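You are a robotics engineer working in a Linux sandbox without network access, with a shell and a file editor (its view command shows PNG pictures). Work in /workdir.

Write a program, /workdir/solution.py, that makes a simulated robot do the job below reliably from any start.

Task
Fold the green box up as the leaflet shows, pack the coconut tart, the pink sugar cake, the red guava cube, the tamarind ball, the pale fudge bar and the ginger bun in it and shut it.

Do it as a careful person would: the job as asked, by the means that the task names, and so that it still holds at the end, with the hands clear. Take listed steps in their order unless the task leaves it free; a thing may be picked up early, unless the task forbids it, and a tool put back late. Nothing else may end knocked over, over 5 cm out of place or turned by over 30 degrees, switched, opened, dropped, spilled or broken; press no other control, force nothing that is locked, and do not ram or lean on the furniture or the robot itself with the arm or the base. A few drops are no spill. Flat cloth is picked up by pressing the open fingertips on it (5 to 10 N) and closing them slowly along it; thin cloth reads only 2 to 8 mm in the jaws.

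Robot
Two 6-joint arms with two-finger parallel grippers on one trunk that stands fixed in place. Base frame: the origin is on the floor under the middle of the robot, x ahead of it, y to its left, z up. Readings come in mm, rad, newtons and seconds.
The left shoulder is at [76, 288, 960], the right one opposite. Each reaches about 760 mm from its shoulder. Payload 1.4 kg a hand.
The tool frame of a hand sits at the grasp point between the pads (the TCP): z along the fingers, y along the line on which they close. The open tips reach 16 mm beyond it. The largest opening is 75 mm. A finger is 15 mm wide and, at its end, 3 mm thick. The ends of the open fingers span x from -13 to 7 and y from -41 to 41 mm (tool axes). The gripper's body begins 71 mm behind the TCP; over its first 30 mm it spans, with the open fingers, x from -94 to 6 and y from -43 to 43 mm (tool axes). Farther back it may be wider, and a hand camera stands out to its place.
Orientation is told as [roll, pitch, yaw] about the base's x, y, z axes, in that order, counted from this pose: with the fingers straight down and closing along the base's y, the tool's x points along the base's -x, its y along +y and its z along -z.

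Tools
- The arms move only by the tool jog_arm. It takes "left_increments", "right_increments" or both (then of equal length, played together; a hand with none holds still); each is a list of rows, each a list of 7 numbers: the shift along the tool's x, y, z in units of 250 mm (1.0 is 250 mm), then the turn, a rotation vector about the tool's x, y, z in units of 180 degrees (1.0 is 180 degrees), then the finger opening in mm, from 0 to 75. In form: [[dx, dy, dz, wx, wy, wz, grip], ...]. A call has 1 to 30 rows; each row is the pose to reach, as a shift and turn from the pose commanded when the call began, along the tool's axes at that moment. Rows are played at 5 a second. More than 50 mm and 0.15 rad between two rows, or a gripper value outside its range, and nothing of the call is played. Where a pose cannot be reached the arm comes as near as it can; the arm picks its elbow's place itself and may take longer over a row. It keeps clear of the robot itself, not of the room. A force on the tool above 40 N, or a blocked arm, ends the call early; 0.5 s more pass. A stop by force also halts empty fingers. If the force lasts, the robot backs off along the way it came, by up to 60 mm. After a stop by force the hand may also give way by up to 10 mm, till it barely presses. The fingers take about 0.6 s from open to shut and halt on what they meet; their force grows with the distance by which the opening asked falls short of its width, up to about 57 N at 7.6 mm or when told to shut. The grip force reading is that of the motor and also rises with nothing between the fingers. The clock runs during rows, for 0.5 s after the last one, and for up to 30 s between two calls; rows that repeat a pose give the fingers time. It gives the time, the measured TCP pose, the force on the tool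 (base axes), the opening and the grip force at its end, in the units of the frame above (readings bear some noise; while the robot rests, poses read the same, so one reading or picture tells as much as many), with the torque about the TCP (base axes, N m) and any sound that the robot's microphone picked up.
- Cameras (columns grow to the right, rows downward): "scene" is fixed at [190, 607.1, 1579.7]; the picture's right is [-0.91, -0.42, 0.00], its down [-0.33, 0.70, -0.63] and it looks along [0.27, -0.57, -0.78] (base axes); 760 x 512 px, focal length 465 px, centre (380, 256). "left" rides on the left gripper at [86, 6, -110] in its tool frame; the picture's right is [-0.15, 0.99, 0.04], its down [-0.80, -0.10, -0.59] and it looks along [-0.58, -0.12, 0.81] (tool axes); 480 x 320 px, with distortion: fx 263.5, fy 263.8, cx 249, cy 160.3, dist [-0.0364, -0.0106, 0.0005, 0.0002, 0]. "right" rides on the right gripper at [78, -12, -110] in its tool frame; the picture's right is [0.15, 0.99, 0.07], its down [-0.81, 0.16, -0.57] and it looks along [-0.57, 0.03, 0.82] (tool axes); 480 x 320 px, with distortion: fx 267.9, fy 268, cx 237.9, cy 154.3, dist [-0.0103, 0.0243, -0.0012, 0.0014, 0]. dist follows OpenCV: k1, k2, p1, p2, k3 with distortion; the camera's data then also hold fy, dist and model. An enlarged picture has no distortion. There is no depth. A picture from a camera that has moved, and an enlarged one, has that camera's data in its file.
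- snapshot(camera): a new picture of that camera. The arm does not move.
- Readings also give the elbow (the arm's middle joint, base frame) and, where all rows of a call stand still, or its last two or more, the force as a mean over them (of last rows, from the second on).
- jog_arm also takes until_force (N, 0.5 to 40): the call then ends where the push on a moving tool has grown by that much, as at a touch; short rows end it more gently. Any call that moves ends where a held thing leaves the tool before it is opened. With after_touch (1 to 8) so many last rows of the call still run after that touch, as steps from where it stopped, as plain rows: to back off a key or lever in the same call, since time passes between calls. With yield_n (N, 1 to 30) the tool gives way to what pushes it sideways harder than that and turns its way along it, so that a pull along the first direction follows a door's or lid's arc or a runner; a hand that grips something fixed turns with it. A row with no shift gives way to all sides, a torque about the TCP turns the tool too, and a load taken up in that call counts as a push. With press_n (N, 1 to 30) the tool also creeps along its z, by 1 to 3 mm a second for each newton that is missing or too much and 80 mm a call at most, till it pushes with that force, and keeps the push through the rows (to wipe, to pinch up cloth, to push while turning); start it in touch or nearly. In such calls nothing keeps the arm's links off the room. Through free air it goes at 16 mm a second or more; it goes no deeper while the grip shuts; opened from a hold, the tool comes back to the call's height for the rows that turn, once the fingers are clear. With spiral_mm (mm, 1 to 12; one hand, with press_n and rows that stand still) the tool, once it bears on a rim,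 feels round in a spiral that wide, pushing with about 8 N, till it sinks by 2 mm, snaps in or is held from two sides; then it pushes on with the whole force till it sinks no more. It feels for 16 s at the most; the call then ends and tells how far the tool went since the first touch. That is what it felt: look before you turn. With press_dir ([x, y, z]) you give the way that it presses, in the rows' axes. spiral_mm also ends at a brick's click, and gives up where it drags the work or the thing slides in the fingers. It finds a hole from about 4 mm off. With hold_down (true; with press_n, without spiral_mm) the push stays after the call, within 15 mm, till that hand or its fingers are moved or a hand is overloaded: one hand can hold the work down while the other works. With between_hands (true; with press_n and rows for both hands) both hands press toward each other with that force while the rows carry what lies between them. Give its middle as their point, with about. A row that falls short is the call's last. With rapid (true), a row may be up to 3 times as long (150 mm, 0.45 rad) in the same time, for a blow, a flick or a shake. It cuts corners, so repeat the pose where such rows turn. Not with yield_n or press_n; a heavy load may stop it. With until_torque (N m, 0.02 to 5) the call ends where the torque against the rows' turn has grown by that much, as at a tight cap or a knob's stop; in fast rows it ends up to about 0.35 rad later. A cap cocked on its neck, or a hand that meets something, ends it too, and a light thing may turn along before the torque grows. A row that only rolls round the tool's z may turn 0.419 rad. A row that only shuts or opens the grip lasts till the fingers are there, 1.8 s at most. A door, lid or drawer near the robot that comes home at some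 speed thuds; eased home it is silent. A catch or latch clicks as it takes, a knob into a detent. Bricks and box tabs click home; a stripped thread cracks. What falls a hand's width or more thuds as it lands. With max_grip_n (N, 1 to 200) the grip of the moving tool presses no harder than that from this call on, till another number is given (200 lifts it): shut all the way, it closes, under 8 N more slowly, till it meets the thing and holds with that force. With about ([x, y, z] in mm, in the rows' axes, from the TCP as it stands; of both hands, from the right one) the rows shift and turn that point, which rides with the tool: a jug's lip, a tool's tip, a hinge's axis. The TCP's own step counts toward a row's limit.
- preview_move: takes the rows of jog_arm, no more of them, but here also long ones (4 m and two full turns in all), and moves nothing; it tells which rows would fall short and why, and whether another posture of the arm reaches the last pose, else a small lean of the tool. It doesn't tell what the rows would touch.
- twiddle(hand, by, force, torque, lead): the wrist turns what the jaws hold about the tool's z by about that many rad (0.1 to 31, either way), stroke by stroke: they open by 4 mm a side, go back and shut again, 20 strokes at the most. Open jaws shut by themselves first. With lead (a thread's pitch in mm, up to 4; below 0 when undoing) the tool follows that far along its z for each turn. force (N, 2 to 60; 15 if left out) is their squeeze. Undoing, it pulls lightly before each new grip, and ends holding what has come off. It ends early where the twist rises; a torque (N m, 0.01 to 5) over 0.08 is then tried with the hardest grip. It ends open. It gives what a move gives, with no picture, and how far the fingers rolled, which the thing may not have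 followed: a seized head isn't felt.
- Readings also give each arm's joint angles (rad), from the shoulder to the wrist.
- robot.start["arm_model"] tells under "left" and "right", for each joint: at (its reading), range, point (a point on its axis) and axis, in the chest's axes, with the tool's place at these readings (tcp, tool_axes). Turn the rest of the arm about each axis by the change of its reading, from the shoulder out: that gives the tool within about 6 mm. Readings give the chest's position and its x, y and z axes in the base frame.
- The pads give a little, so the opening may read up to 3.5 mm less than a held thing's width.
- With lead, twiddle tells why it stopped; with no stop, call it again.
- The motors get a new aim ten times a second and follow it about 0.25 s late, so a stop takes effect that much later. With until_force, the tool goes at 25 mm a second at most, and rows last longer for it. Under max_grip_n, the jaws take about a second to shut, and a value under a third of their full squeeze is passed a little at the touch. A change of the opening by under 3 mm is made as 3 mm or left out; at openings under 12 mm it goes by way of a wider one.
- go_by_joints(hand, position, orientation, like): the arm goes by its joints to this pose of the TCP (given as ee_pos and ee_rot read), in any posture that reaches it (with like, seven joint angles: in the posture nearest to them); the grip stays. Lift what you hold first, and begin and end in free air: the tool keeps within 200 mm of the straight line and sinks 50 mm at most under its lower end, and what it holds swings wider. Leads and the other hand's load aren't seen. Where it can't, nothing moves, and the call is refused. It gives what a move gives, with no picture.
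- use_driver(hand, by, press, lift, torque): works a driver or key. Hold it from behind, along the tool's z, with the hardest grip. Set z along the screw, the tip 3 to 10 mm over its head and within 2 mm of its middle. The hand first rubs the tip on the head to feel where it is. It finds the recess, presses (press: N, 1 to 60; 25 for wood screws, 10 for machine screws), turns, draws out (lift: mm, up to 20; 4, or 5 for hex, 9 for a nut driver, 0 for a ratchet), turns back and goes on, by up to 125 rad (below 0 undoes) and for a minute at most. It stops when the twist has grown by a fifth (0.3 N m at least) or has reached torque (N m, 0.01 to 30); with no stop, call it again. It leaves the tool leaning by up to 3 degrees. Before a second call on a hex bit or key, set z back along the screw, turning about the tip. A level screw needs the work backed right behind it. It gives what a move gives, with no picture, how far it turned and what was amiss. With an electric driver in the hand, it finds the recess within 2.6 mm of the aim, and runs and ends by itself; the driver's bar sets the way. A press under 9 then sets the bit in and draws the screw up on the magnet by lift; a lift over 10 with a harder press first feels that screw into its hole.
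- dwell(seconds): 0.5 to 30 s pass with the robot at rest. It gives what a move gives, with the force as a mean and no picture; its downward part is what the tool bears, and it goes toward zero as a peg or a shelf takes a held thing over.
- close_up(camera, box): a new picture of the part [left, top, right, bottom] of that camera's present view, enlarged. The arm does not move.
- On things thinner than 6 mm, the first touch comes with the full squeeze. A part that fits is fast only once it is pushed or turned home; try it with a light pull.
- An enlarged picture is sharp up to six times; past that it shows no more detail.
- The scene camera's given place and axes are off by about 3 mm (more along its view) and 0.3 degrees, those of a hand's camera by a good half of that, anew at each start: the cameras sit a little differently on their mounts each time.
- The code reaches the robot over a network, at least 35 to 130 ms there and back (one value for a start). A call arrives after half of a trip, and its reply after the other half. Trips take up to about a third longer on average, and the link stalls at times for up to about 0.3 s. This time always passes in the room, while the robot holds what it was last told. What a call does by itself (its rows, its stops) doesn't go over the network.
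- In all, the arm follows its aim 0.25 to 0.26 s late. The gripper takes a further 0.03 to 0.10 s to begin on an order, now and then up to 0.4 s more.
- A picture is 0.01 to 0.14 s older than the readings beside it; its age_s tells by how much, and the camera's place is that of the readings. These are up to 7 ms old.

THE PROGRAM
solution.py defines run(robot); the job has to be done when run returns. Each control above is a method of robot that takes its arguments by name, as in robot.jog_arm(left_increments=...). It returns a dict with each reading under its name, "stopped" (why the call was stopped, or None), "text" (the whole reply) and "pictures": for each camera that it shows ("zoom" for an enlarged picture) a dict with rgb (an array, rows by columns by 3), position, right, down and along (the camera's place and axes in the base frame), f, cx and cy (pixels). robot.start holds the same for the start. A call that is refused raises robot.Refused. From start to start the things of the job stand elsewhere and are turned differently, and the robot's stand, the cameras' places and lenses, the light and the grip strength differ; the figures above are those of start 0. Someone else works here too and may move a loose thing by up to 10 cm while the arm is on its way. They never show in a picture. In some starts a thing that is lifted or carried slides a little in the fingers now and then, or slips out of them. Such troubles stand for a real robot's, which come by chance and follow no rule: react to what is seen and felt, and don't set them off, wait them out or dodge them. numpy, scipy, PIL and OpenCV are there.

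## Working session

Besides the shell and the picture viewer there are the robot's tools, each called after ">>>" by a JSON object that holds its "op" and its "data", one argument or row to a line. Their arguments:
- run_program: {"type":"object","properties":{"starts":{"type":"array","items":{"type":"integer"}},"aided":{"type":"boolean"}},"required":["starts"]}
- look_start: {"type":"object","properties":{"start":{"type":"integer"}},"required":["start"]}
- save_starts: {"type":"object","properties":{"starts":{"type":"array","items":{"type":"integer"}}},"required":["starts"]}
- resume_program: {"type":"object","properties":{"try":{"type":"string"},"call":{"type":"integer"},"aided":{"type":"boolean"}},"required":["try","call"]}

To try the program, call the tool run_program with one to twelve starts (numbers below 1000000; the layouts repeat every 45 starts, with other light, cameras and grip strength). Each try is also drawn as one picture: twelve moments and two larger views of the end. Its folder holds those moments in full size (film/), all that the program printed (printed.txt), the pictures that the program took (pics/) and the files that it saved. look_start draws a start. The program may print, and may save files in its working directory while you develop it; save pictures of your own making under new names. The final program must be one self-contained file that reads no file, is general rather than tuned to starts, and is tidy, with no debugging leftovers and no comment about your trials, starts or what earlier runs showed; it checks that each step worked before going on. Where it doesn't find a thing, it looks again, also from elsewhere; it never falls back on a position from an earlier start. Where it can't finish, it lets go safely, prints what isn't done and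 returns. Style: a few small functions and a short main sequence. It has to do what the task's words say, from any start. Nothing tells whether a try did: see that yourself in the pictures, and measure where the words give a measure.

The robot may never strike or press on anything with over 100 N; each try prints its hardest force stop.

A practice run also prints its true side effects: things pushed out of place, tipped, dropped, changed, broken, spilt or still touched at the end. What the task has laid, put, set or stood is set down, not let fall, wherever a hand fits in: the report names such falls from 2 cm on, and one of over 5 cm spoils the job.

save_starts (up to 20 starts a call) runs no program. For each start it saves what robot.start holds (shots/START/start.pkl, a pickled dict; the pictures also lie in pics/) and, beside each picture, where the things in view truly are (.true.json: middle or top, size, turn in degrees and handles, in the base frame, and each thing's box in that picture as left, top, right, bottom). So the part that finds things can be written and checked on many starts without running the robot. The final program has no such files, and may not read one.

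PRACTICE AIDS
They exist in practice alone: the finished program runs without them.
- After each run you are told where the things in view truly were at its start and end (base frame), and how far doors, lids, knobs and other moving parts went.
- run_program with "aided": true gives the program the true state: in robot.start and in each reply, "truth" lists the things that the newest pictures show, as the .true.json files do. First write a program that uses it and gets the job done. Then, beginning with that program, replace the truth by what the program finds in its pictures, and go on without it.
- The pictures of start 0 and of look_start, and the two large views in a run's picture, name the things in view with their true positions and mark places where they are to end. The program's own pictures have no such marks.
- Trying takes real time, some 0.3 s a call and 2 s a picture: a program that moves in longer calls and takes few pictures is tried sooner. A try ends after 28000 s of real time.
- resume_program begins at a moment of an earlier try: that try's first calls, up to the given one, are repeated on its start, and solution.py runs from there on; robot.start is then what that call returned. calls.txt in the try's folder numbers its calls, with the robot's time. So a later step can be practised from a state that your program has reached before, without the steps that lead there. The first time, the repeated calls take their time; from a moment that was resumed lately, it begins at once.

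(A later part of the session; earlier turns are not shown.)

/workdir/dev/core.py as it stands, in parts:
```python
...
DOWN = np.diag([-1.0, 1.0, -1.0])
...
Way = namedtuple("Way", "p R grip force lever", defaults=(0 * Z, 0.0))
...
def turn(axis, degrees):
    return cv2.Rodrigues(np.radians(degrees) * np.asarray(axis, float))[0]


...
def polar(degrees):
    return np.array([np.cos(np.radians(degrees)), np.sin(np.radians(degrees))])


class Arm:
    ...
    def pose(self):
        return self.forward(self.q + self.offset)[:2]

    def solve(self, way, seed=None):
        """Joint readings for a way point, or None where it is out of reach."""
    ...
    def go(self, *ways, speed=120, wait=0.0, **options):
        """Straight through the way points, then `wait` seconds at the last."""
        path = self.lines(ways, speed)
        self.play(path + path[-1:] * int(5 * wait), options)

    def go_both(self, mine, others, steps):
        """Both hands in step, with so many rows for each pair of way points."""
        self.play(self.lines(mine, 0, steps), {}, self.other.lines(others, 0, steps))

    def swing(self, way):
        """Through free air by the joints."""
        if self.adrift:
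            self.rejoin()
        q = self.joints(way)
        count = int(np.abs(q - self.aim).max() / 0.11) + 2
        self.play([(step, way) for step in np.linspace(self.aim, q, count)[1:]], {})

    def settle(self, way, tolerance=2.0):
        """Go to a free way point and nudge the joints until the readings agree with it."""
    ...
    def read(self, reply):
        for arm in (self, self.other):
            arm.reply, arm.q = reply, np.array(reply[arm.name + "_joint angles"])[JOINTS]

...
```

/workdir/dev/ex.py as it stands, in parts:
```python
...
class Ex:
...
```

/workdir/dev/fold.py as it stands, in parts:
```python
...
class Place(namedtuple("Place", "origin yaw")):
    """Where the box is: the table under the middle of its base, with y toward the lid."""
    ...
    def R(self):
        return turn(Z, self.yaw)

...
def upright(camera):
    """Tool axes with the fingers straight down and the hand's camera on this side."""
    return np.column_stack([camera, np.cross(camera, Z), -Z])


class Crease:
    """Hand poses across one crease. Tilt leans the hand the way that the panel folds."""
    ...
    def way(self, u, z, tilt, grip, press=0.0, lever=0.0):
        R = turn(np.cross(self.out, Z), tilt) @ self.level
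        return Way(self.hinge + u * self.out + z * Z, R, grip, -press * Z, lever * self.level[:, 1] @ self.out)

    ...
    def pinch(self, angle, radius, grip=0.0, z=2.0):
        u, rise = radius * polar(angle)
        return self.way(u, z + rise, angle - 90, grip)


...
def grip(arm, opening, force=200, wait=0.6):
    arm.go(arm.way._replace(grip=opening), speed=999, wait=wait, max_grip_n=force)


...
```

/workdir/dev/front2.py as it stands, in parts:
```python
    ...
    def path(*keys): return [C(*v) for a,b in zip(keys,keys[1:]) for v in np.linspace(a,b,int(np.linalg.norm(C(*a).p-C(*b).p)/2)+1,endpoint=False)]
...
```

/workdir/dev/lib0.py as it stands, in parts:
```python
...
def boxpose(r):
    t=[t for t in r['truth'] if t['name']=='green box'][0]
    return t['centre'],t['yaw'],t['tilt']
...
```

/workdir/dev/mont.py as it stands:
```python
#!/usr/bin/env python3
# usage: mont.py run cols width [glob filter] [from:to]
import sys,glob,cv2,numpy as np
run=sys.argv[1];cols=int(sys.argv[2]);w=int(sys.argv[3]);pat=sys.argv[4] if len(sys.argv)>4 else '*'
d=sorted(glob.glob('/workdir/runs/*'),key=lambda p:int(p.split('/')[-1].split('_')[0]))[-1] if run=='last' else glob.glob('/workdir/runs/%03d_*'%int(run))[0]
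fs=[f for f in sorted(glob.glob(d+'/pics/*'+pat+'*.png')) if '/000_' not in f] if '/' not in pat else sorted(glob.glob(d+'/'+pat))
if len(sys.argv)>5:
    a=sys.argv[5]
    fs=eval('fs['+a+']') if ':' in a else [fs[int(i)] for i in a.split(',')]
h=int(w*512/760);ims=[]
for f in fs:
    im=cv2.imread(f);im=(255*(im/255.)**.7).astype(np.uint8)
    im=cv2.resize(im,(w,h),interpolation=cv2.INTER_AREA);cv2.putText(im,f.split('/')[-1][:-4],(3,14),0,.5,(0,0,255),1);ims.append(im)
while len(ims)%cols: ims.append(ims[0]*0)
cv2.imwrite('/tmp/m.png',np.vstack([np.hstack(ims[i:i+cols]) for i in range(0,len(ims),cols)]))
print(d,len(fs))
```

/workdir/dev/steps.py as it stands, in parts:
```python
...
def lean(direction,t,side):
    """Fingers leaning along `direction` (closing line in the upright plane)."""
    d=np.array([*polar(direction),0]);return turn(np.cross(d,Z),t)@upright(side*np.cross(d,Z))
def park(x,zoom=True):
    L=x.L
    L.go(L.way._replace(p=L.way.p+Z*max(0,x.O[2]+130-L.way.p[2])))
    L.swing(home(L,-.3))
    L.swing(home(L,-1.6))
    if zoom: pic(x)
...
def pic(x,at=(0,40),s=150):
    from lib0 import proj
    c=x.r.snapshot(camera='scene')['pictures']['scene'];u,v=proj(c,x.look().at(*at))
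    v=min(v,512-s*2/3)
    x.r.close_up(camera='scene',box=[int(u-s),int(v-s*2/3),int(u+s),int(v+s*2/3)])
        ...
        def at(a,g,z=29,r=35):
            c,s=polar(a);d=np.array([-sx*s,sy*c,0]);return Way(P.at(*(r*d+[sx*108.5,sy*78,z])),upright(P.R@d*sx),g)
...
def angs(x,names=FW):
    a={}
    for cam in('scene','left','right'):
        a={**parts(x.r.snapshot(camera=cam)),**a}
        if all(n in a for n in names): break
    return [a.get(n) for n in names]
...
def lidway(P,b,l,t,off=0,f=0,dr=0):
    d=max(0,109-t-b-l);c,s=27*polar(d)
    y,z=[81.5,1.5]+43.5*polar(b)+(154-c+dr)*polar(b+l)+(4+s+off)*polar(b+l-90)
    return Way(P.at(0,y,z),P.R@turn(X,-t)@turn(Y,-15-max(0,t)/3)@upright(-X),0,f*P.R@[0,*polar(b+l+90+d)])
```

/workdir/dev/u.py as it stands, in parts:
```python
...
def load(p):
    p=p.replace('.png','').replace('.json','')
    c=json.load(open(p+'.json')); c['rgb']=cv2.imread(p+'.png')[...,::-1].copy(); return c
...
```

>>> {"op": "resume_program", "data": {
  "try": "084_start0",
  "call": 859,
  "aided": true
}}

```text
start 0: the program ran to its end; ended at 1262 s after 53 calls; force stops 0; side effects: none; picture: runs/085_start0/film.png
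truly, at the start (base frame, mm): green box middle [428.0, 93.0, 738.0], turned 19.0 degrees; coconut tart middle [664.0, -187.0, 751.0], turned -24.0 degrees; green box inside top [427.0, 95.0, 739.0], turned 19.0 degrees; pink sugar cake middle [620.0, -255.0, 752.0], turned -53.0 degrees; red guava cube middle [514.0, -202.0, 752.0], turned 165.0 degrees; tamarind ball middle [566.0, -325.0, 753.0], turned 88.0 degrees; pale fudge bar middle [590.0, -146.0, 750.0], turned -166.0 degrees; ginger bun middle [499.0, -278.0, 752.0], turned 173.0 degrees; green box left side middle [307.0, 51.0, 738.0], turned to 0.0 degrees (shut 90.0, open 0.0); green box left back ear middle [273.0, 149.0, 738.0], turned to 0.0 degrees (shut 90.0, open 0.0); green box left front ear middle [341.0, -48.0, 738.0], turned to 0.0 degrees (shut 90.0, open 0.0); green box back wall middle [394.0, 191.0, 738.0], turned to -0.0 degrees (shut 90.0, open 0.0); green box front wall middle [462.0, -4.0, 738.0], turned to -0.0 degrees (shut 90.0, open 0.0); green box wall top middle [470.0, -28.0, 738.0], turned to -0.0 degrees (shut 90.0, open 0.0); green box left lid wing middle [249.0, 248.0, 738.0], turned to 0.0 degrees (shut 90.0, open 0.0); green box inner wall middle [478.0, -51.0, 738.0], turned to 0.0 degrees (shut 90.0, open 0.0)
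truly, at the end (base frame, mm): green box middle [491.0, 91.0, 738.0], turned 67.0 degrees; coconut tart middle [664.0, -187.0, 751.0], turned -24.0 degrees; pink sugar cake middle [620.0, -255.0, 752.0], turned -53.0 degrees; red guava cube middle [514.0, -202.0, 752.0], turned 165.0 degrees; tamarind ball middle [566.0, -325.0, 753.0], turned 88.0 degrees; pale fudge bar middle [590.0, -146.0, 750.0], turned -166.0 degrees; ginger bun middle [499.0, -278.0, 752.0], turned 173.0 degrees; green box left back ear middle [386.0, 46.0, 760.0], turned to 88.2 degrees (shut 90.0, open 0.0); green box back wall middle [401.0, 130.0, 752.0], turned to 41.0 degrees (shut 90.0, open 0.0); green box left side middle [449.0, -7.0, 760.0], turned to 89.3 degrees (shut 90.0, open 0.0); green box right lid wing middle [407.0, 249.0, 842.0], turned to 51.3 degrees (shut 90.0, open 0.0); green box left lid wing middle [320.0, 44.0, 843.0], turned to 58.8 degrees (shut 90.0, open 0.0); green box lid middle [354.0, 150.0, 834.0], turned to 21.2 degrees (shut 90.0, open 0.0); green box right back ear middle [452.0, 197.0, 759.0], turned to 89.0 degrees (shut 90.0, open 0.0); green box left front ear middle [532.0, -13.0, 760.0], turned to 89.5 degrees (shut 90.0, open 0.0); green box wall top middle [564.0, 60.0, 781.0], turned to 81.1 degrees (shut 90.0, open 0.0)
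truly, parts that move: green box left side turns from 90 (shut) to 0 (open) degrees: 0 at the start, 0 to 89.3 on the way, 89.3 at the end; green box left back ear turns from 90 (shut) to 0 (open) degrees: 0 at the start, 0 to 88.4 on the way, 88.2 at the end; green box left front ear turns from 90 (shut) to 0 (open) degrees: 0 at the start, 0 to 89.5 on the way, 89.5 at the end; green box back wall turns from 90 (shut) to 0 (open) degrees: -0 at the start, -0 to 90.6 on the way, 41 at the end; green box front wall turns from 90 (shut) to 0 (open) degrees: -0 at the start, -0 to 89.4 on the way, 89.4 at the end; green box wall top turns from 90 (shut) to 0 (open) degrees: -0 at the start, -0 to 81.1 on the way, 81.1 at the end; green box left lid wing turns from 90 (shut) to 0 (open) degrees: 0 at the start, 0 to 103.5 on the way, 58.8 at the end; green box inner wall turns from 90 (shut) to 0 (open) degrees: 0 at the start, 0 to 97.9 on the way, 97.8 at the end
Place(origin=array([422. , 203. , 736.3]), yaw=84.0)
sq [-15.  -5.   1.] [-3. 11.  4.] [45.2, 20.9, 95.7, 85.9, 89.3, 90.0] [415. 180.] 79.0 0
(68, 30) [-19. -11.  -5.] [ 2. 26. -1.] [46.7, 21.6, 103.5, 86.6, 89.3, 90.0] [464. 159.] 73.0 0
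(90, 38) [-52.   2.   3.] [38. 20. 14.] [41.0, 21.4, 58.8, 52.1, 89.3, 90.0] [491.  91.] 67.0 0
(90, 55) [-54.   3.   3.] [40. 21. 16.] [41.0, 21.2, 58.8, 51.3, 89.3, 90.0] [491.  91.] 67.0 0
(90, 72) [-56.   3.   4.] [46. 19. 23.] [41.0, 21.2, 58.8, 51.3, 89.3, 90.0] [491.  91.] 67.0 0
off [-0.  1. -0.] [ 1.  3. -4.] [41.0, 21.2, 58.8, 51.3, 89.3, 90.0] [491.  91.] 67.0 0
```

```bash
cd /workdir && python3 dev/mont.py last 3 600 'film/*' 6: ; grep -n jog runs/085_start0/calls.txt | tail -12 | cut -c1-40 | tr '\n' ';'; cp /tmp/m.png /tmp/m2.png;  python3 dev/mont.py last 1 760 zoom -3:-2
```

```text
/workdir/runs/085_start0 6
873:873 1240.8 s jog_arm;874:874 1242.3 s jog_arm;875:875 1243.3 s jog_arm;876:876 1244.2 s jog_arm;877:877 1246.0 s jog_arm;878:878 1247.5 s jog_arm;879:879 1250.6 s jog_arm;886:886 1252.7 s jog_arm;890:890 1254.7 s jog_arm;894:894 1256.7 s jog_arm;898:898 1258.6 s jog_arm;905:905 1261.2 s jog_arm;/workdir/runs/085_start0 1
```

View /tmp/m2.png

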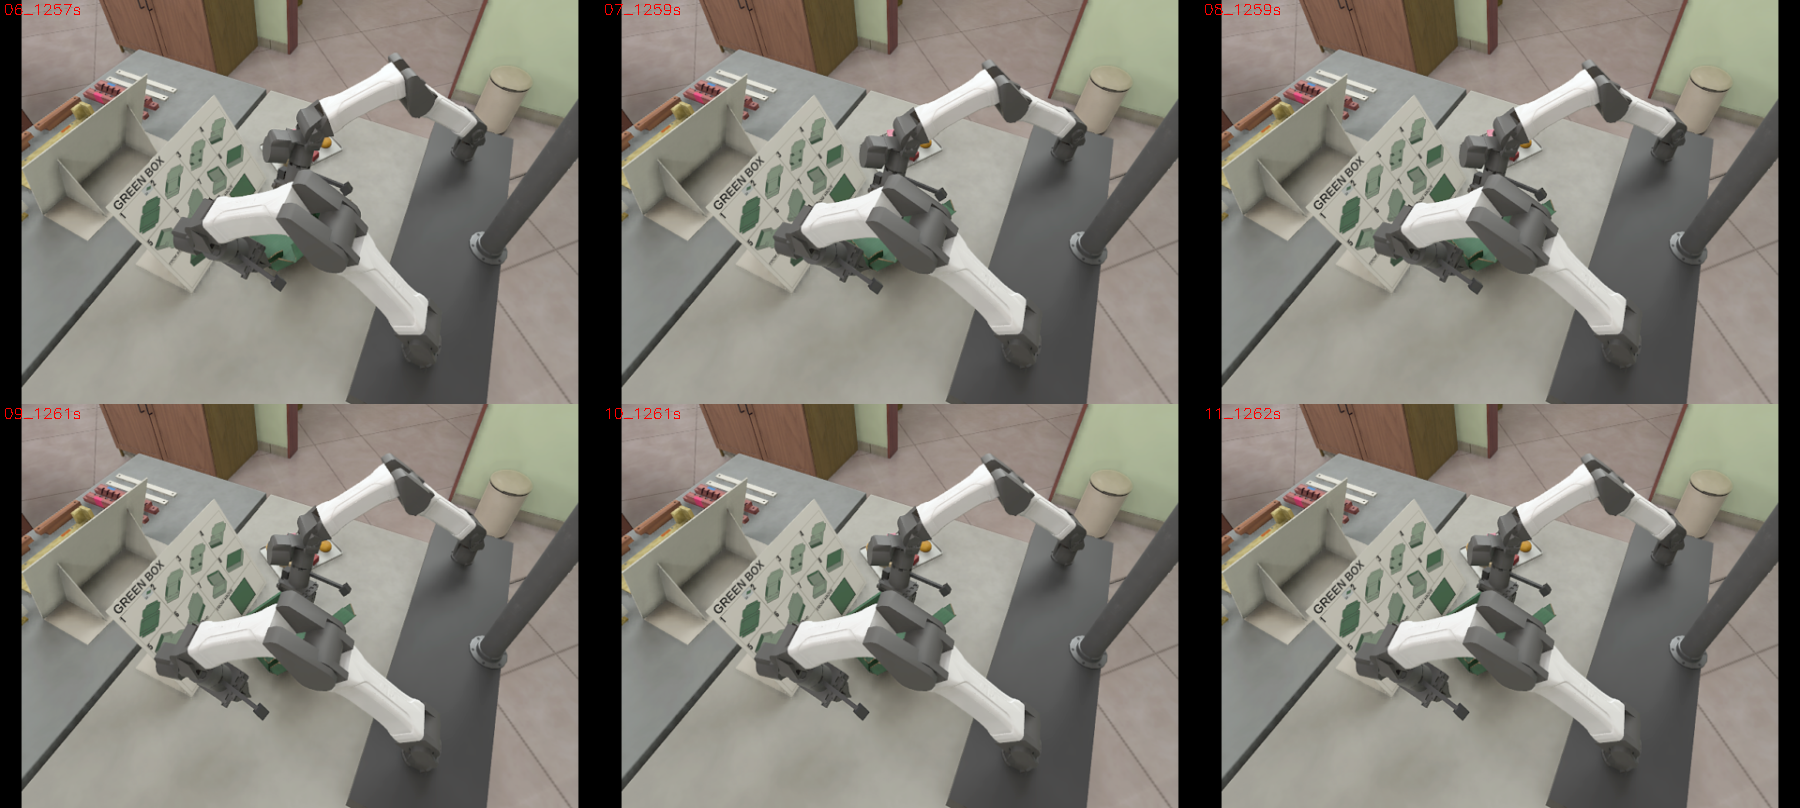

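View /tmp/m.png

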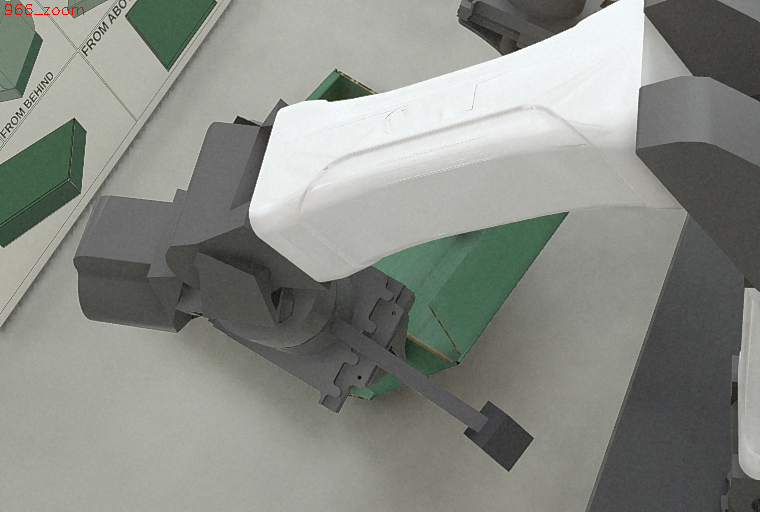

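```bash
cd /workdir && cat > solution.py <<'E'
import sys,os
sys.path.insert(0,'/workdir/dev')
from steps import *
LID=('back wall','lid','left lid wing','right lid wing')
def run(robot):
    x=Ex(robot);L,R=x.L,x.R;P=x.look()
    def st(t):
        Q=x.look();print(t,*((P.R.T@(a.pose()[0]-a.way.p)).round() for a in(L,R)),angs(x,LID),Q.origin[:2].round(),Q.yaw,boxpose(robot.snapshot(camera='scene'))[2])
    Q=Place(np.array([425,205,P.origin[2]]),85)
    if P.yaw<40:
        K=lambda *a,**k:lidway(P,*a,**k)
        W=lambda y,z,f=0:Way(P.at(0,y,z),lean(P.yaw+80,48,-1),0,f*P.R@Y)
        R.swing(W(-130,90));R.settle(W(-95,30),3);R.go(W(-82,30),speed=30)
        L.swing(K(50,0,0,dr=90));L.go(K(36,0,33,15,dr=70),K(36,0,33,15))
        keys=((38,0,33),(60,3,8),(75,5,-9),(88,8,-22),(88,28,-22),(88,45,-15),(88,66,0))
        L.go(*(K(*k,f=2*(k[0]>40)) for k in keys),speed=80,wait=10);st('held')
        L.go(K(70,45,-15),K(52,30,-5),K(52,28,-5,25),speed=60);L.go(K(52,28,-5,25,dr=60));R.go(W(-110,40),W(-130,120));st('free')
        P=x.look()
        side=lambda P:Crease(P,(106.5,-10),X,Y)
        c=side(P);L.swing(c.pinch(100,180,36));L.settle(c.pinch(90,55,36),3);L.go(c.pinch(90,27,36));grip(L,0)
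        L.go(*(side(Place(P.origin+t*(Q.origin-P.origin),P.yaw+t*(Q.yaw-P.yaw))).pinch(90,28) for t in(.25,.5,.75,1)),speed=70);L.settle(L.way,3)
        grip(L,36);L.go(side(Q).pinch(90,70,36),L.way._replace(p=Q.at(170,0,150),grip=0))
    P=x.look() if robot.start['t'] else Q;b0,l0=[v or d for v,d in zip(angs(x,LID[:2]),(50,31))];print(P,b0,l0)
    def T(side,b,l,out=0,f=0,dn=0):
        y,z=[81.5,1.5]+43.5*polar(b)+100*polar(b+l)+14*polar(b+l+90)
        return Way(P.at(side*(105+out),y,z),P.R@turn(Y,19*side)@upright(Y),0,P.R@[-side*f,0,-dn])
    for a,sd in((L,1),(R,-1)):
        a.swing(T(sd,b0,l0,70));a.settle(T(sd,b0,l0,32),3)
    keys=[(b0,l0,22,0,0),(b0,l0,0,8,.5),(56,42,0,9,2.5),(88,40,0,9,1.3),(90,60,0,9,1.2),(90,80,0,9,1.5)]
    fix=np.zeros((2,3))
    for i,(a,b) in enumerate(zip(keys,keys[1:])):
        for k in np.linspace(a,b,5)[1:]:
            ws=[T(sd,*k) for sd in(1,-1)]
            L.go_both(*([w._replace(p=w.p+P.R@f)] for w,f in zip(ws,fix)),2)
            e=np.array([P.R.T@(w.p-h.pose()[0]) for w,h in zip(ws,(L,R))]);e0=e.round()
            e[:,0]=e[:,0].mean()
            if i<2: e[:,2]-=e[:,2].mean()
            fix+=.6*e
        print(*-e0,end=' ');st(b[:2])
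    L.go_both(*([h.way._replace(force=0*Z,p=h.pose()[0]+o*sd*P.R@X) for o in(0,30)] for h,sd in((L,1),(R,-1))),4);st('off')
    park(x);st('end')
E
python3 dev/dry.py 365 171 0 2>&1| tail -1 | cut -c1-400
```

```text
{'w': (229, 'run:20', [74.0, -119.0, 106.0], [0.0, 1.0, -0.0], 305), 'z': (53, 'run:13', [-20.0, -204.0, 30.0], [-1.0, 0.2, -0.0], 264), 'b': (73, 'run:20', [86.0, -119.0, 57.0], [0.0, 1.0, -0.0], 35)}
```

```bash
cd /workdir && sed -i 's/W(-130,120))/W(-220,150))/' solution.py && python3 dev/dry.py 365 171 0 2>&1| tail -1 | cut -c1-400
```

```text
{'w': (240, 'run:16', [-20.0, -138.0, 105.0], [-1.0, 0.0, -0.3], 78), 'z': (53, 'run:13', [-20.0, -204.0, 30.0], [-1.0, 0.2, -0.0], 264), 'b': (82, 'run:16', [-20.0, -138.0, 105.0], [-1.0, 0.0, -0.3], 78)}
```

>>> {"op": "resume_program", "data": {
  "try": "083_start0",
  "call": 840,
  "aided": true
}}

```text
start 0: the program crashed; ended at 1267 s after 73 calls; force stops 0; side effects: none; picture: runs/086_start0/film.png
truly, at the start (base frame, mm): green box middle [428.0, 93.0, 738.0], turned 19.0 degrees; coconut tart middle [664.0, -187.0, 751.0], turned -24.0 degrees; green box inside top [427.0, 95.0, 739.0], turned 19.0 degrees; pink sugar cake middle [620.0, -255.0, 752.0], turned -53.0 degrees; red guava cube middle [514.0, -202.0, 752.0], turned 165.0 degrees; tamarind ball middle [566.0, -325.0, 753.0], turned 88.0 degrees; pale fudge bar middle [590.0, -146.0, 750.0], turned -166.0 degrees; ginger bun middle [499.0, -278.0, 752.0], turned 173.0 degrees; green box left side middle [307.0, 51.0, 738.0], turned to 0.0 degrees (shut 90.0, open 0.0); green box left back ear middle [273.0, 149.0, 738.0], turned to 0.0 degrees (shut 90.0, open 0.0); green box left front ear middle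 [341.0, -48.0, 738.0], turned to 0.0 degrees (shut 90.0, open 0.0); green box back wall middle [394.0, 191.0, 738.0], turned to -0.0 degrees (shut 90.0, open 0.0); green box front wall middle [462.0, -4.0, 738.0], turned to -0.0 degrees (shut 90.0, open 0.0); green box wall top middle [470.0, -28.0, 738.0], turned to -0.0 degrees (shut 90.0, open 0.0); green box left lid wing middle [249.0, 248.0, 738.0], turned to 0.0 degrees (shut 90.0, open 0.0); green box inner wall middle [478.0, -51.0, 738.0], turned to 0.0 degrees (shut 90.0, open 0.0)
truly, at the end (base frame, mm): green box middle [417.0, 157.0, 738.0], turned 82.0 degrees; coconut tart middle [664.0, -187.0, 751.0], turned -24.0 degrees; green box inside top [416.0, 157.0, 739.0], turned 82.0 degrees; red guava cube middle [514.0, -202.0, 752.0], turned 165.0 degrees; pale fudge bar middle [590.0, -146.0, 750.0], turned -166.0 degrees; ginger bun middle [499.0, -278.0, 752.0], turned 173.0 degrees; green box right side middle [432.0, 262.0, 760.0], turned to 90.0 degrees (shut 90.0, open 0.0); green box wall top middle [495.0, 146.0, 781.0], turned to 81.1 degrees (shut 90.0, open 0.0); green box inner wall middle [491.0, 146.0, 761.0], turned to 97.9 degrees (shut 90.0, open 0.0); green box front wall middle [498.0, 145.0, 760.0], turned to 89.4 degrees (shut 90.0, open 0.0); green box left front ear middle [484.0, 67.0, 760.0], turned to 89.5 degrees (shut 90.0, open 0.0); green box left side middle [403.0, 51.0, 760.0], turned to 89.0 degrees (shut 90.0, open 0.0); green box right back ear middle [351.0, 249.0, 759.0], turned to 89.0 degrees (shut 90.0, open 0.0); green box left back ear middle [328.0, 86.0, 760.0], turned to 88.3 degrees (shut 90.0, open 0.0); green box back wall middle [321.0, 170.0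, 753.0], turned to 43.6 degrees (shut 90.0, open 0.0); green box right lid wing middle [308.0, 285.0, 847.0], turned to 51.3 degrees (shut 90.0, open 0.0)
truly, parts that move: green box left side turns from 90 (shut) to 0 (open) degrees: 0 at the start, 0 to 89.3 on the way, 89 at the end; green box left back ear turns from 90 (shut) to 0 (open) degrees: 0 at the start, 0 to 97.3 on the way, 88.3 at the end; green box left front ear turns from 90 (shut) to 0 (open) degrees: 0 at the start, 0 to 89.5 on the way, 89.5 at the end; green box back wall turns from 90 (shut) to 0 (open) degrees: -0 at the start, -0 to 90.9 on the way, 43.6 at the end; green box front wall turns from 90 (shut) to 0 (open) degrees: -0 at the start, -0 to 89.4 on the way, 89.4 at the end; green box wall top turns from 90 (shut) to 0 (open) degrees: -0 at the start, -0 to 81.1 on the way, 81.1 at the end; green box left lid wing turns from 90 (shut) to 0 (open) degrees: 0 at the start, 0 to 50.2 on the way, 50.2 at the end; green box inner wall turns from 90 (shut) to 0 (open) degrees: 0 at the start, 0 to 97.9 on the way, 97.9 at the end
STATE OFF 3.7
held [-6.  7.  2.] [ 0. -2. -2.] [90.9, 57.4, 32.9, 33.7] [365. 167.] 0.0 1
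free [1. 2. 3.] [ 6. -0.  2.] [49.1, 31.4, 39.8, 40.9] [366. 167.] -1.0 0
Place(origin=array([421. , 205. , 736.3]), yaw=85.0) 50 31.0
[-29.  -4.   8.] [26.  6. 16.] (50, 31.0) [-31.  -7.   6.] [24. 10. 18.] [43.8, 28.1, 50.2, 51.4] [417. 157.] 82.0 0
[-38.  -0.   9.] [34.  3.  7.] (56, 42) [-41.   1.   4.] [31. 14. 12.] [43.6, 28.1, 50.2, 51.3] [417. 157.] 82.0 0
[-41.  -2.   1.] [42.  3.  3.] (88, 40) [-46.  -1.   6.] [38. 20. 18.] [None, 28.1, None, 51.3] [417. 157.] 82.0 0
[-44.   0.   0.] [44. -0.  2.] (90, 60) [-49.   1.   6.] [40. 22. 20.] [43.6, None, None, 51.3] [417. 157.] 82.0 0
Traceback (most recent call last):
  File "solution.py", line 34, in run
    L.go_both(*([w._replace(p=w.p+P.R@f)] for w,f in zip(ws,fix)),2)
    ~~~~~~~~~^^^^^^^^^^^^^^^^^^^^^^^^^^^^^^^^^^^^^^^^^^^^^^^^^^^^^^^
  File "/workdir/dev/core.py", line 119, in go_both
    self.play(self.lines(mine, 0, steps), {}, self.other.lines(others, 0, steps))
                                              ~~~~~~~~~~~~~~~~^^^^^^^^^^^^^^^^^^
  File "/workdir/dev/core.py", line 107, in lines
    q = self.joints(way, q)
  File "/workdir/dev/core.py", line 93, in joints
    raise Trouble(f"the {self.name} hand cannot reach {np.round(way.p)}")
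core.Trouble: the right hand cannot reach [456. 101. 768.]
```

```bash
cd /workdir && ls runs/086_start0/pics | grep png | tail -32 | tr '\n' ' '; python3 dev/mont.py last 3 600 '*' -21:-12; grep jog runs/086_start0/calls.txt | tail -36 | cut -c1-11 | tr '\n' ';'
```

```text
920_scene.png 921_scene.png 922_scene.png 931_scene.png 932_scene.png 933_scene.png 937_scene.png 938_scene.png 939_scene.png 940_scene.png 949_scene.png 950_scene.png 951_left.png 952_right.png 961_scene.png 962_scene.png 963_left.png 964_right.png 965_scene.png 970_scene.png 971_scene.png 972_scene.png 977_scene.png 978_scene.png 979_left.png 980_right.png 981_scene.png 986_scene.png 987_scene.png 988_left.png 989_right.png 990_scene.png /workdir/runs/086_start0 9
849 1209.9 ;850 1213.4 ;854 1218.2 ;855 1219.3 ;856 1221.7 ;861 1226.1 ;862 1229.0 ;863 1230.0 ;864 1231.3 ;865 1235.9 ;866 1237.0 ;867 1238.4 ;868 1240.3 ;873 1242.1 ;874 1243.6 ;875 1245.4 ;876 1246.9 ;877 1247.9 ;878 1248.8 ;879 1249.8 ;880 1250.7 ;886 1251.9 ;887 1252.9 ;888 1253.8 ;889 1254.8 ;893 1256.0 ;894 1257.3 ;895 1258.5 ;896 1259.5 ;902 1260.7 ;903 1261.6 ;904 1262.6 ;905 1263.5 ;911 1264.8 ;912 1265.8 ;913 1266.8 ;
```

View /tmp/m.png

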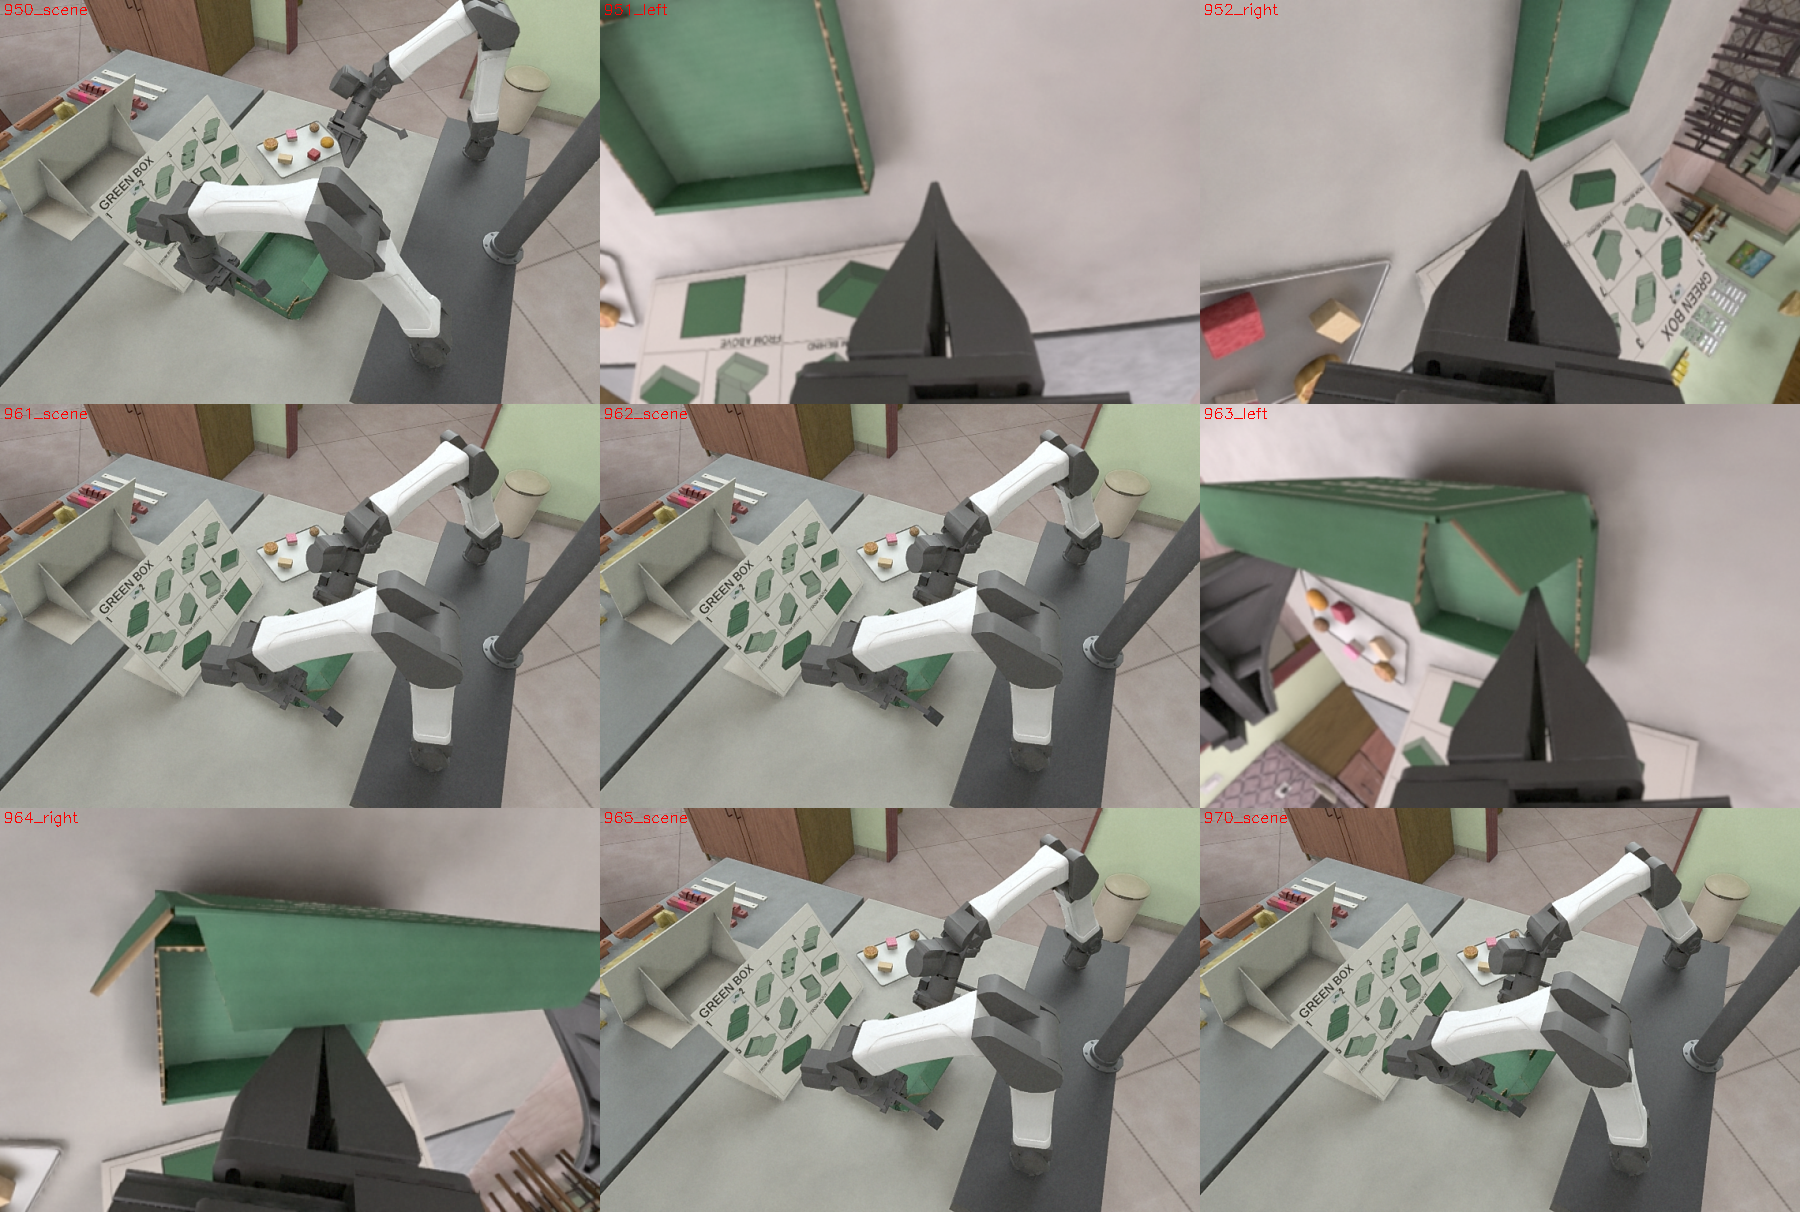

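```bash
cd /workdir && cp solution.py dev/phase2.py && python3 - <<'E'
import pickle,numpy as np
s=pickle.load(open('shots/0/start.pkl','rb'));print(np.round(s['arm_model']['right']['range'],2).tolist())
E
cat > solution.py <<'E'
import sys,os,json
sys.path.insert(0,'/workdir/dev')
from steps import *
SW=('ginger bun','red guava cube','tamarind ball','pale fudge bar','pink sugar cake','coconut tart')
SLOT={'ginger bun':(0,38),'red guava cube':(58,35),'tamarind ball':(-58,35),'pale fudge bar':(56,-22),'pink sugar cake':(-56,-22),'coconut tart':(0,-22)}
def reachy(az,t): return turn(Z,az)@turn(Y,-t)@DOWN
def aim(a,p,azs,g):
    rad=np.degrees(np.arctan2(*(p-a.points[0])[1::-1]));best=[]
    for az in range(-80,81,10):
        off=min(abs((az+rad-z+90)%180-90) for z in azs) if azs else 0
        for t in range(0,43,3):
            w=Way(p,reachy(az+rad,t),g)
            if all(a.solve(w._replace(p=p+12*np.array([*polar(rad),0])+d)) is not None for d in(0*Z,-60*w.R[:,2]+25*Z)): best.append((t+.8*off+.05*abs(az),az,t,w));break
    b=min(best,key=lambda v:v[0]);print('aim',b[1:3],end=' ');return b[-1]
def run(robot):
    x=Ex(robot);L,R=x.L,x.R;L.go(L.way._replace(p=L.way.p+20*Z));park(x,False);P=x.look()
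    T0={t['name']:t for t in json.load(open('/workdir/shots/0/pics/000_scene.true.json'))['things']}
    def tr(n):
        t=[t for t in robot.snapshot(camera='right').get('truth',[]) if t['name']==n];return (P.R.T@(t[0]['centre']-P.origin)).round() if t else None,t and t[0]['tilt']
    for n in SW:
        t=T0[n];c=np.array(t['centre']);rnd=t['size'][0]==t['size'][1]
        w=aim(R,c,[] if rnd else [t['yaw']]+[t['yaw']+90]*(t['size'][0]<42),t['size'][0]+20);w=w._replace(p=c+5*w.R[:,2]);up=lambda w,d,z=0:w._replace(p=w.p-d*w.R[:,2]+z*Z)
        R.swing(up(w,60,25));R.settle(up(w,32),3);R.settle(w,3);grip(R,0,4,1.6);print(n,R.width,R.squeeze,end=' ');wd=R.width
        h=R.pose()[0][2]-t['foot_top_z'][0]
        w=w._replace(grip=0);R.go(up(w,0,15),up(w,60,25),speed=80);print(R.width,R.squeeze,end=' ')
        q=aim(R,P.at(*SLOT[n],3+h),[P.yaw+80],0)
        tl=np.degrees(np.arccos(-w.R[2,2]));tq=np.degrees(np.arccos(-q.R[2,2]));print('dt %.0f'%(tl-tq),end=' ')
        if tl>tq: q=q._replace(R=q.R@turn(Y,tq-tl))
        q=q._replace(p=q.p+5*q.R[:,2]*[1,1,0])
        R.swing(up(q,25,55));R.settle(up(q,0,30),3);R.settle(q,3);print(R.width,end=' ')
        grip(R,wd+10);R.go(up(R.way,30,10),up(R.way,60,40));print(tr(n))
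    R.swing(Way(P.at(0,-220,150),lean(P.yaw+80,48,-1),0));pic(x);print(x.look())
E
python3 dev/dry.py 365 171 0 30 2>&1| tail -9 | cut -c1-300
```

```text
[[-2.58, 3.02], [-1.54, 2.06], [0.0, 0.0], [0.03, 3.05], [-1.54, 1.54], [0.03, 3.11], [-2.06, 2.06]]
aim (0, 0) ginger bun 30.0 0.1 30.0 0.1 aim (20, 27) dt -27 30.0 (None, [])
aim (60, 0) red guava cube 30.0 0.1 30.0 0.1 aim (20, 36) dt -36 30.0 (None, [])
aim (0, 9) tamarind ball 30.0 0.1 30.0 0.1 aim (20, 21) dt -12 30.0 (None, [])
aim (0, 18) pale fudge bar 30.0 0.1 30.0 0.1 aim (30, 24) dt -6 30.0 (None, [])
aim (30, 21) pink sugar cake 30.0 0.1 30.0 0.1 aim (20, 12) dt 9 30.0 (None, [])
aim (0, 33) coconut tart 30.0 0.1 30.0 0.1 aim (20, 15) dt 18 30.0 (None, [])
Place(origin=array([365. , 171. , 736.3]), yaw=0.0)
{'w': (503, 'run:30', [-79.0, -81.0, 90.0], [-0.1, -0.9, -0.4], 66), 'z': (42, 'grip:50', [39.0, -71.0, 10.0], [-0.2, -0.8, -0.6], 66), 'b': (293, 'run:30', [-79.0, -81.0, 90.0], [-0.1, -0.9, -0.4], 66)}
```

```bash
cd /workdir && python3 - <<'E'
s=open('solution.py').read()
s=s.replace("def aim(a,p,azs,g):","def aim(a,p,azs,g,t0=0):").replace("range(0,43,3)","range(t0,43,3)").replace("return b[-1]","return b[-1],b[2]")
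s=s.replace("        w=aim(R,c,","        _,t0=aim(R,P.at(*SLOT[n],10),[],0)\n        w,t0=aim(R,c,").replace("t['size'][0]+20);","t['size'][0]+20,t0);")
a=s.index("        q=aim(R,P.at(*SLOT[n],3+h)");b=s.index("        q=q._replace(p=q.p+5")
s=s[:a]+"        q,_=aim(R,P.at(*SLOT[n],3+h),[],0,t0)\n"+s[b:]
open('solution.py','w').write(s)
E
python3 dev/dry.py 365 171 0 30 2>&1| tail -8 | cut -c1-300
```

```text
aim (0, 27) aim (0, 27) ginger bun 30.0 0.1 30.0 0.1 aim (0, 27) 30.0 (None, [])
aim (0, 33) aim (-30, 33) red guava cube 30.0 0.1 30.0 0.1 aim (0, 33) 30.0 (None, [])
aim (0, 21) aim (0, 21) tamarind ball 30.0 0.1 30.0 0.1 aim (0, 21) 30.0 (None, [])
aim (0, 24) aim (0, 24) pale fudge bar 30.0 0.1 30.0 0.1 aim (0, 24) 30.0 (None, [])
aim (0, 12) aim (30, 21) pink sugar cake 30.0 0.1 30.0 0.1 aim (0, 21) 30.0 (None, [])
aim (0, 15) aim (0, 33) coconut tart 30.0 0.1 30.0 0.1 aim (0, 33) 30.0 (None, [])
Place(origin=array([365. , 171. , 736.3]), yaw=0.0)
{'w': (496, 'run:29', [-81.0, -80.0, 90.0], [-0.4, -0.8, -0.4], 66), 'z': (50, 'grip:50', [-18.0, -129.0, 10.0], [-0.5, -0.7, -0.5], 66), 'b': (295, 'run:30', [-87.0, -92.0, 108.0], [-0.4, -0.8, -0.4], 66)}
```

>>> {"op": "resume_program", "data": {
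  "try": "083_start0",
  "call": 840,
  "aided": true
}}

```text
start 0: the program crashed; ended at 1271 s after 49 calls; force stops 0; side effects: sweet tamarind ball was dropped, not set down; tamarind ball was let fall 8 cm into its place; picture: runs/087_start0/film.png
truly, at the start (base frame, mm): green box middle [428.0, 93.0, 738.0], turned 19.0 degrees; coconut tart middle [664.0, -187.0, 751.0], turned -24.0 degrees; green box inside top [427.0, 95.0, 739.0], turned 19.0 degrees; pink sugar cake middle [620.0, -255.0, 752.0], turned -53.0 degrees; red guava cube middle [514.0, -202.0, 752.0], turned 165.0 degrees; tamarind ball middle [566.0, -325.0, 753.0], turned 88.0 degrees; pale fudge bar middle [590.0, -146.0, 750.0], turned -166.0 degrees; ginger bun middle [499.0, -278.0, 752.0], turned 173.0 degrees; green box left side middle [307.0, 51.0, 738.0], turned to 0.0 degrees (shut 90.0, open 0.0); green box left back ear middle [273.0, 149.0, 738.0], turned to 0.0 degrees (shut 90.0, open 0.0); green box left front ear middle [341.0, -48.0, 738.0], turned to 0.0 degrees (shut 90.0, open 0.0); green box back wall middle [394.0, 191.0, 738.0], turned to -0.0 degrees (shut 90.0, open 0.0); green box front wall middle [462.0, -4.0, 738.0], turned to -0.0 degrees (shut 90.0, open 0.0); green box wall top middle [470.0, -28.0, 738.0], turned to -0.0 degrees (shut 90.0, open 0.0); green box left lid wing middle [249.0, 248.0, 738.0], turned to 0.0 degrees (shut 90.0, open 0.0); green box inner wall middle [478.0, -51.0, 738.0], turned to 0.0 degrees (shut 90.0, open 0.0)
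truly, at the end (base frame, mm): green box middle [365.0, 171.0, 738.0], turned 0.0 degrees; coconut tart middle [664.0, -187.0, 751.0], turned -24.0 degrees; green box inside top [365.0, 172.0, 739.0], turned 0.0 degrees; red guava cube middle [432.0, 202.0, 751.0], turned -130.0 degrees; tamarind ball middle [443.0, -148.0, 753.0], turned 16.0 degrees; green box wall top middle [364.0, 92.0, 781.0], turned to 81.1 degrees (shut 90.0, open 0.0); green box front wall middle [364.0, 89.0, 760.0], turned to 89.4 degrees (shut 90.0, open 0.0); green box inner wall middle [364.0, 96.0, 761.0], turned to 97.9 degrees (shut 90.0, open 0.0); green box right side middle [471.0, 170.0, 760.0], turned to 89.8 degrees (shut 90.0, open 0.0); green box right back ear middle [447.0, 250.0, 759.0], turned to 87.9 degrees (shut 90.0, open 0.0); green box left side middle [258.0, 171.0, 760.0], turned to 89.3 degrees (shut 90.0, open 0.0); green box back wall middle [365.0, 270.0, 751.0], turned to 36.1 degrees (shut 90.0, open 0.0); green box left back ear middle [282.0, 250.0, 760.0], turned to 87.2 degrees (shut 90.0, open 0.0); green box right lid wing middle [477.0, 343.0, 820.0], turned to 51.1 degrees (shut 90.0, open 0.0); leaflet middle [709.0, 161.0, 869.0], turned -90.0 degrees; green box lid middle [365.0, 349.0, 808.0], turned to 0.1 degrees (shut 90.0, open 0.0)
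truly, parts that move: green box left side turns from 90 (shut) to 0 (open) degrees: 0 at the start, 0 to 89.3 on the way, 89.3 at the end; green box left back ear turns from 90 (shut) to 0 (open) degrees: 0 at the start, 0 to 87.2 on the way, 87.2 at the end; green box left front ear turns from 90 (shut) to 0 (open) degrees: 0 at the start, 0 to 0 on the way, 0 at the end; green box back wall turns from 90 (shut) to 0 (open) degrees: -0 at the start, -0 to 36.1 on the way, 36.1 at the end; green box front wall turns from 90 (shut) to 0 (open) degrees: -0 at the start, -0 to 89.4 on the way, 89.4 at the end; green box wall top turns from 90 (shut) to 0 (open) degrees: -0 at the start, -0 to 81.1 on the way, 81.1 at the end; green box left lid wing turns from 90 (shut) to 0 (open) degrees: 0 at the start, 0 to 50 on the way, 50 at the end; green box inner wall turns from 90 (shut) to 0 (open) degrees: 0 at the start, 0 to 97.9 on the way, 97.9 at the end
STATE OFF 3.7
aim (0, 27) aim (0, 27) ginger bun 34.1 0.1 9.2 0.1 aim (0, 27) 0.0 (array([ 150., -459.,   16.]), 0)
aim (0, 33) aim (-30, 33) red guava cube 29.5 8.3 29.5 8.5 aim (0, 33) 29.7 (array([67., 31., 15.]), 0)
aim (0, 21) aim (0, 21) tamarind ball 30.6 8.8 30.6 8.1 aim (0, 21) Traceback (most recent call last):
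  File "<frozen runpy>", line 203, in _run_module_as_main
  File "<frozen runpy>", line 88, in _run_code
  File "solution.py", line 29, in run
    R.swing(up(q,25,55));R.settle(up(q,0,30),3);R.settle(q,3);print(R.width,end=' ')
    ~~~~~~~^^^^^^^^^^^^^
  File "/workdir/dev/core.py", line 127, in swing
    self.play([(step, way) for step in np.linspace(self.aim, q, count)[1:]], {})
    ~~~~~~~~~^^^^^^^^^^^^^^^^^^^^^^^^^^^^^^^^^^^^^^^^^^^^^^^^^^^^^^^^^^^^^^^^^^^
  File "/workdir/dev/ex.py", line 11, in play
    try: _play(s,*a)
         ~~~~~^^^^^^
  File "/workdir/dev/core.py", line 183, in play
    raise Trouble(reply["stopped"] or [l for l in reply["text"].split("\n") if "out of reach" in l][0])
core.Trouble: stopped in row 16 (right hand): the held thing left the tool; the commanded pose is now the measured one
```

```bash
cd /workdir && cp solution.py dev/pack1.py; cat > solution.py <<'E'
import sys,os,json
sys.path.insert(0,'/workdir/dev')
from pack1 import *
def run(robot):
    x=Ex(robot);L,R=x.L,x.R
    T0={t['name']:t for t in json.load(open('/workdir/shots/0/pics/000_scene.true.json'))['things']}
    R.swing(Way(np.array([450,-260,800.]),reachy(10,50),75));robot.snapshot(camera='right')
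    R.swing(Way(np.array([500,-260,880.]),reachy(10,30),75));robot.snapshot(camera='right')
    for n,f in(('ginger bun',3),('red guava cube',2),('tamarind ball',1),('pale fudge bar',3),('coconut tart',2)):
        t=T0[n];c=np.array(t['centre']);rnd=t['size'][0]==t['size'][1]
        w,t0=aim(R,c,[] if rnd else [t['yaw']]+[t['yaw']+90]*(t['size'][0]<42),t['size'][1]+18,24);w=w._replace(p=c+(c[2]-742)/polar(t0)[0]*w.R[:,2]);up=lambda w,d,z=0:w._replace(p=w.p-d*w.R[:,2]+z*Z)
        R.swing(up(w,60,25));R.settle(up(w,32),3);R.settle(w,2);print(n,R.pose()[0]-w.p,R.reply['right_force'])
        for k in range(5): grip(R,0,f,0);print(R.width,R.squeeze,R.reply['t'],end=' | ')
        robot.close_up(camera='right',box=[130,70,370,230])
        w=w._replace(grip=0);R.go(up(w,0,15),wait=1);print(R.width,R.squeeze);R.go(w);grip(R,t['size'][1]+18);R.go(up(R.way,60,25))
E
python3 dev/dry.py 365 171 0 30 2>&1| tail -1 | cut -c1-300
```

```text
{'w': (783, 'run:12', [110.0, -476.0, 86.0], [-0.9, 0.3, -0.4], 282), 'z': (46, 'grip:50', [285.0, -466.0, 6.0], [-0.8, -0.2, -0.5], 282), 'b': (596, 'run:12', [110.0, -476.0, 86.0], [-0.9, 0.3, -0.4], 282)}
```

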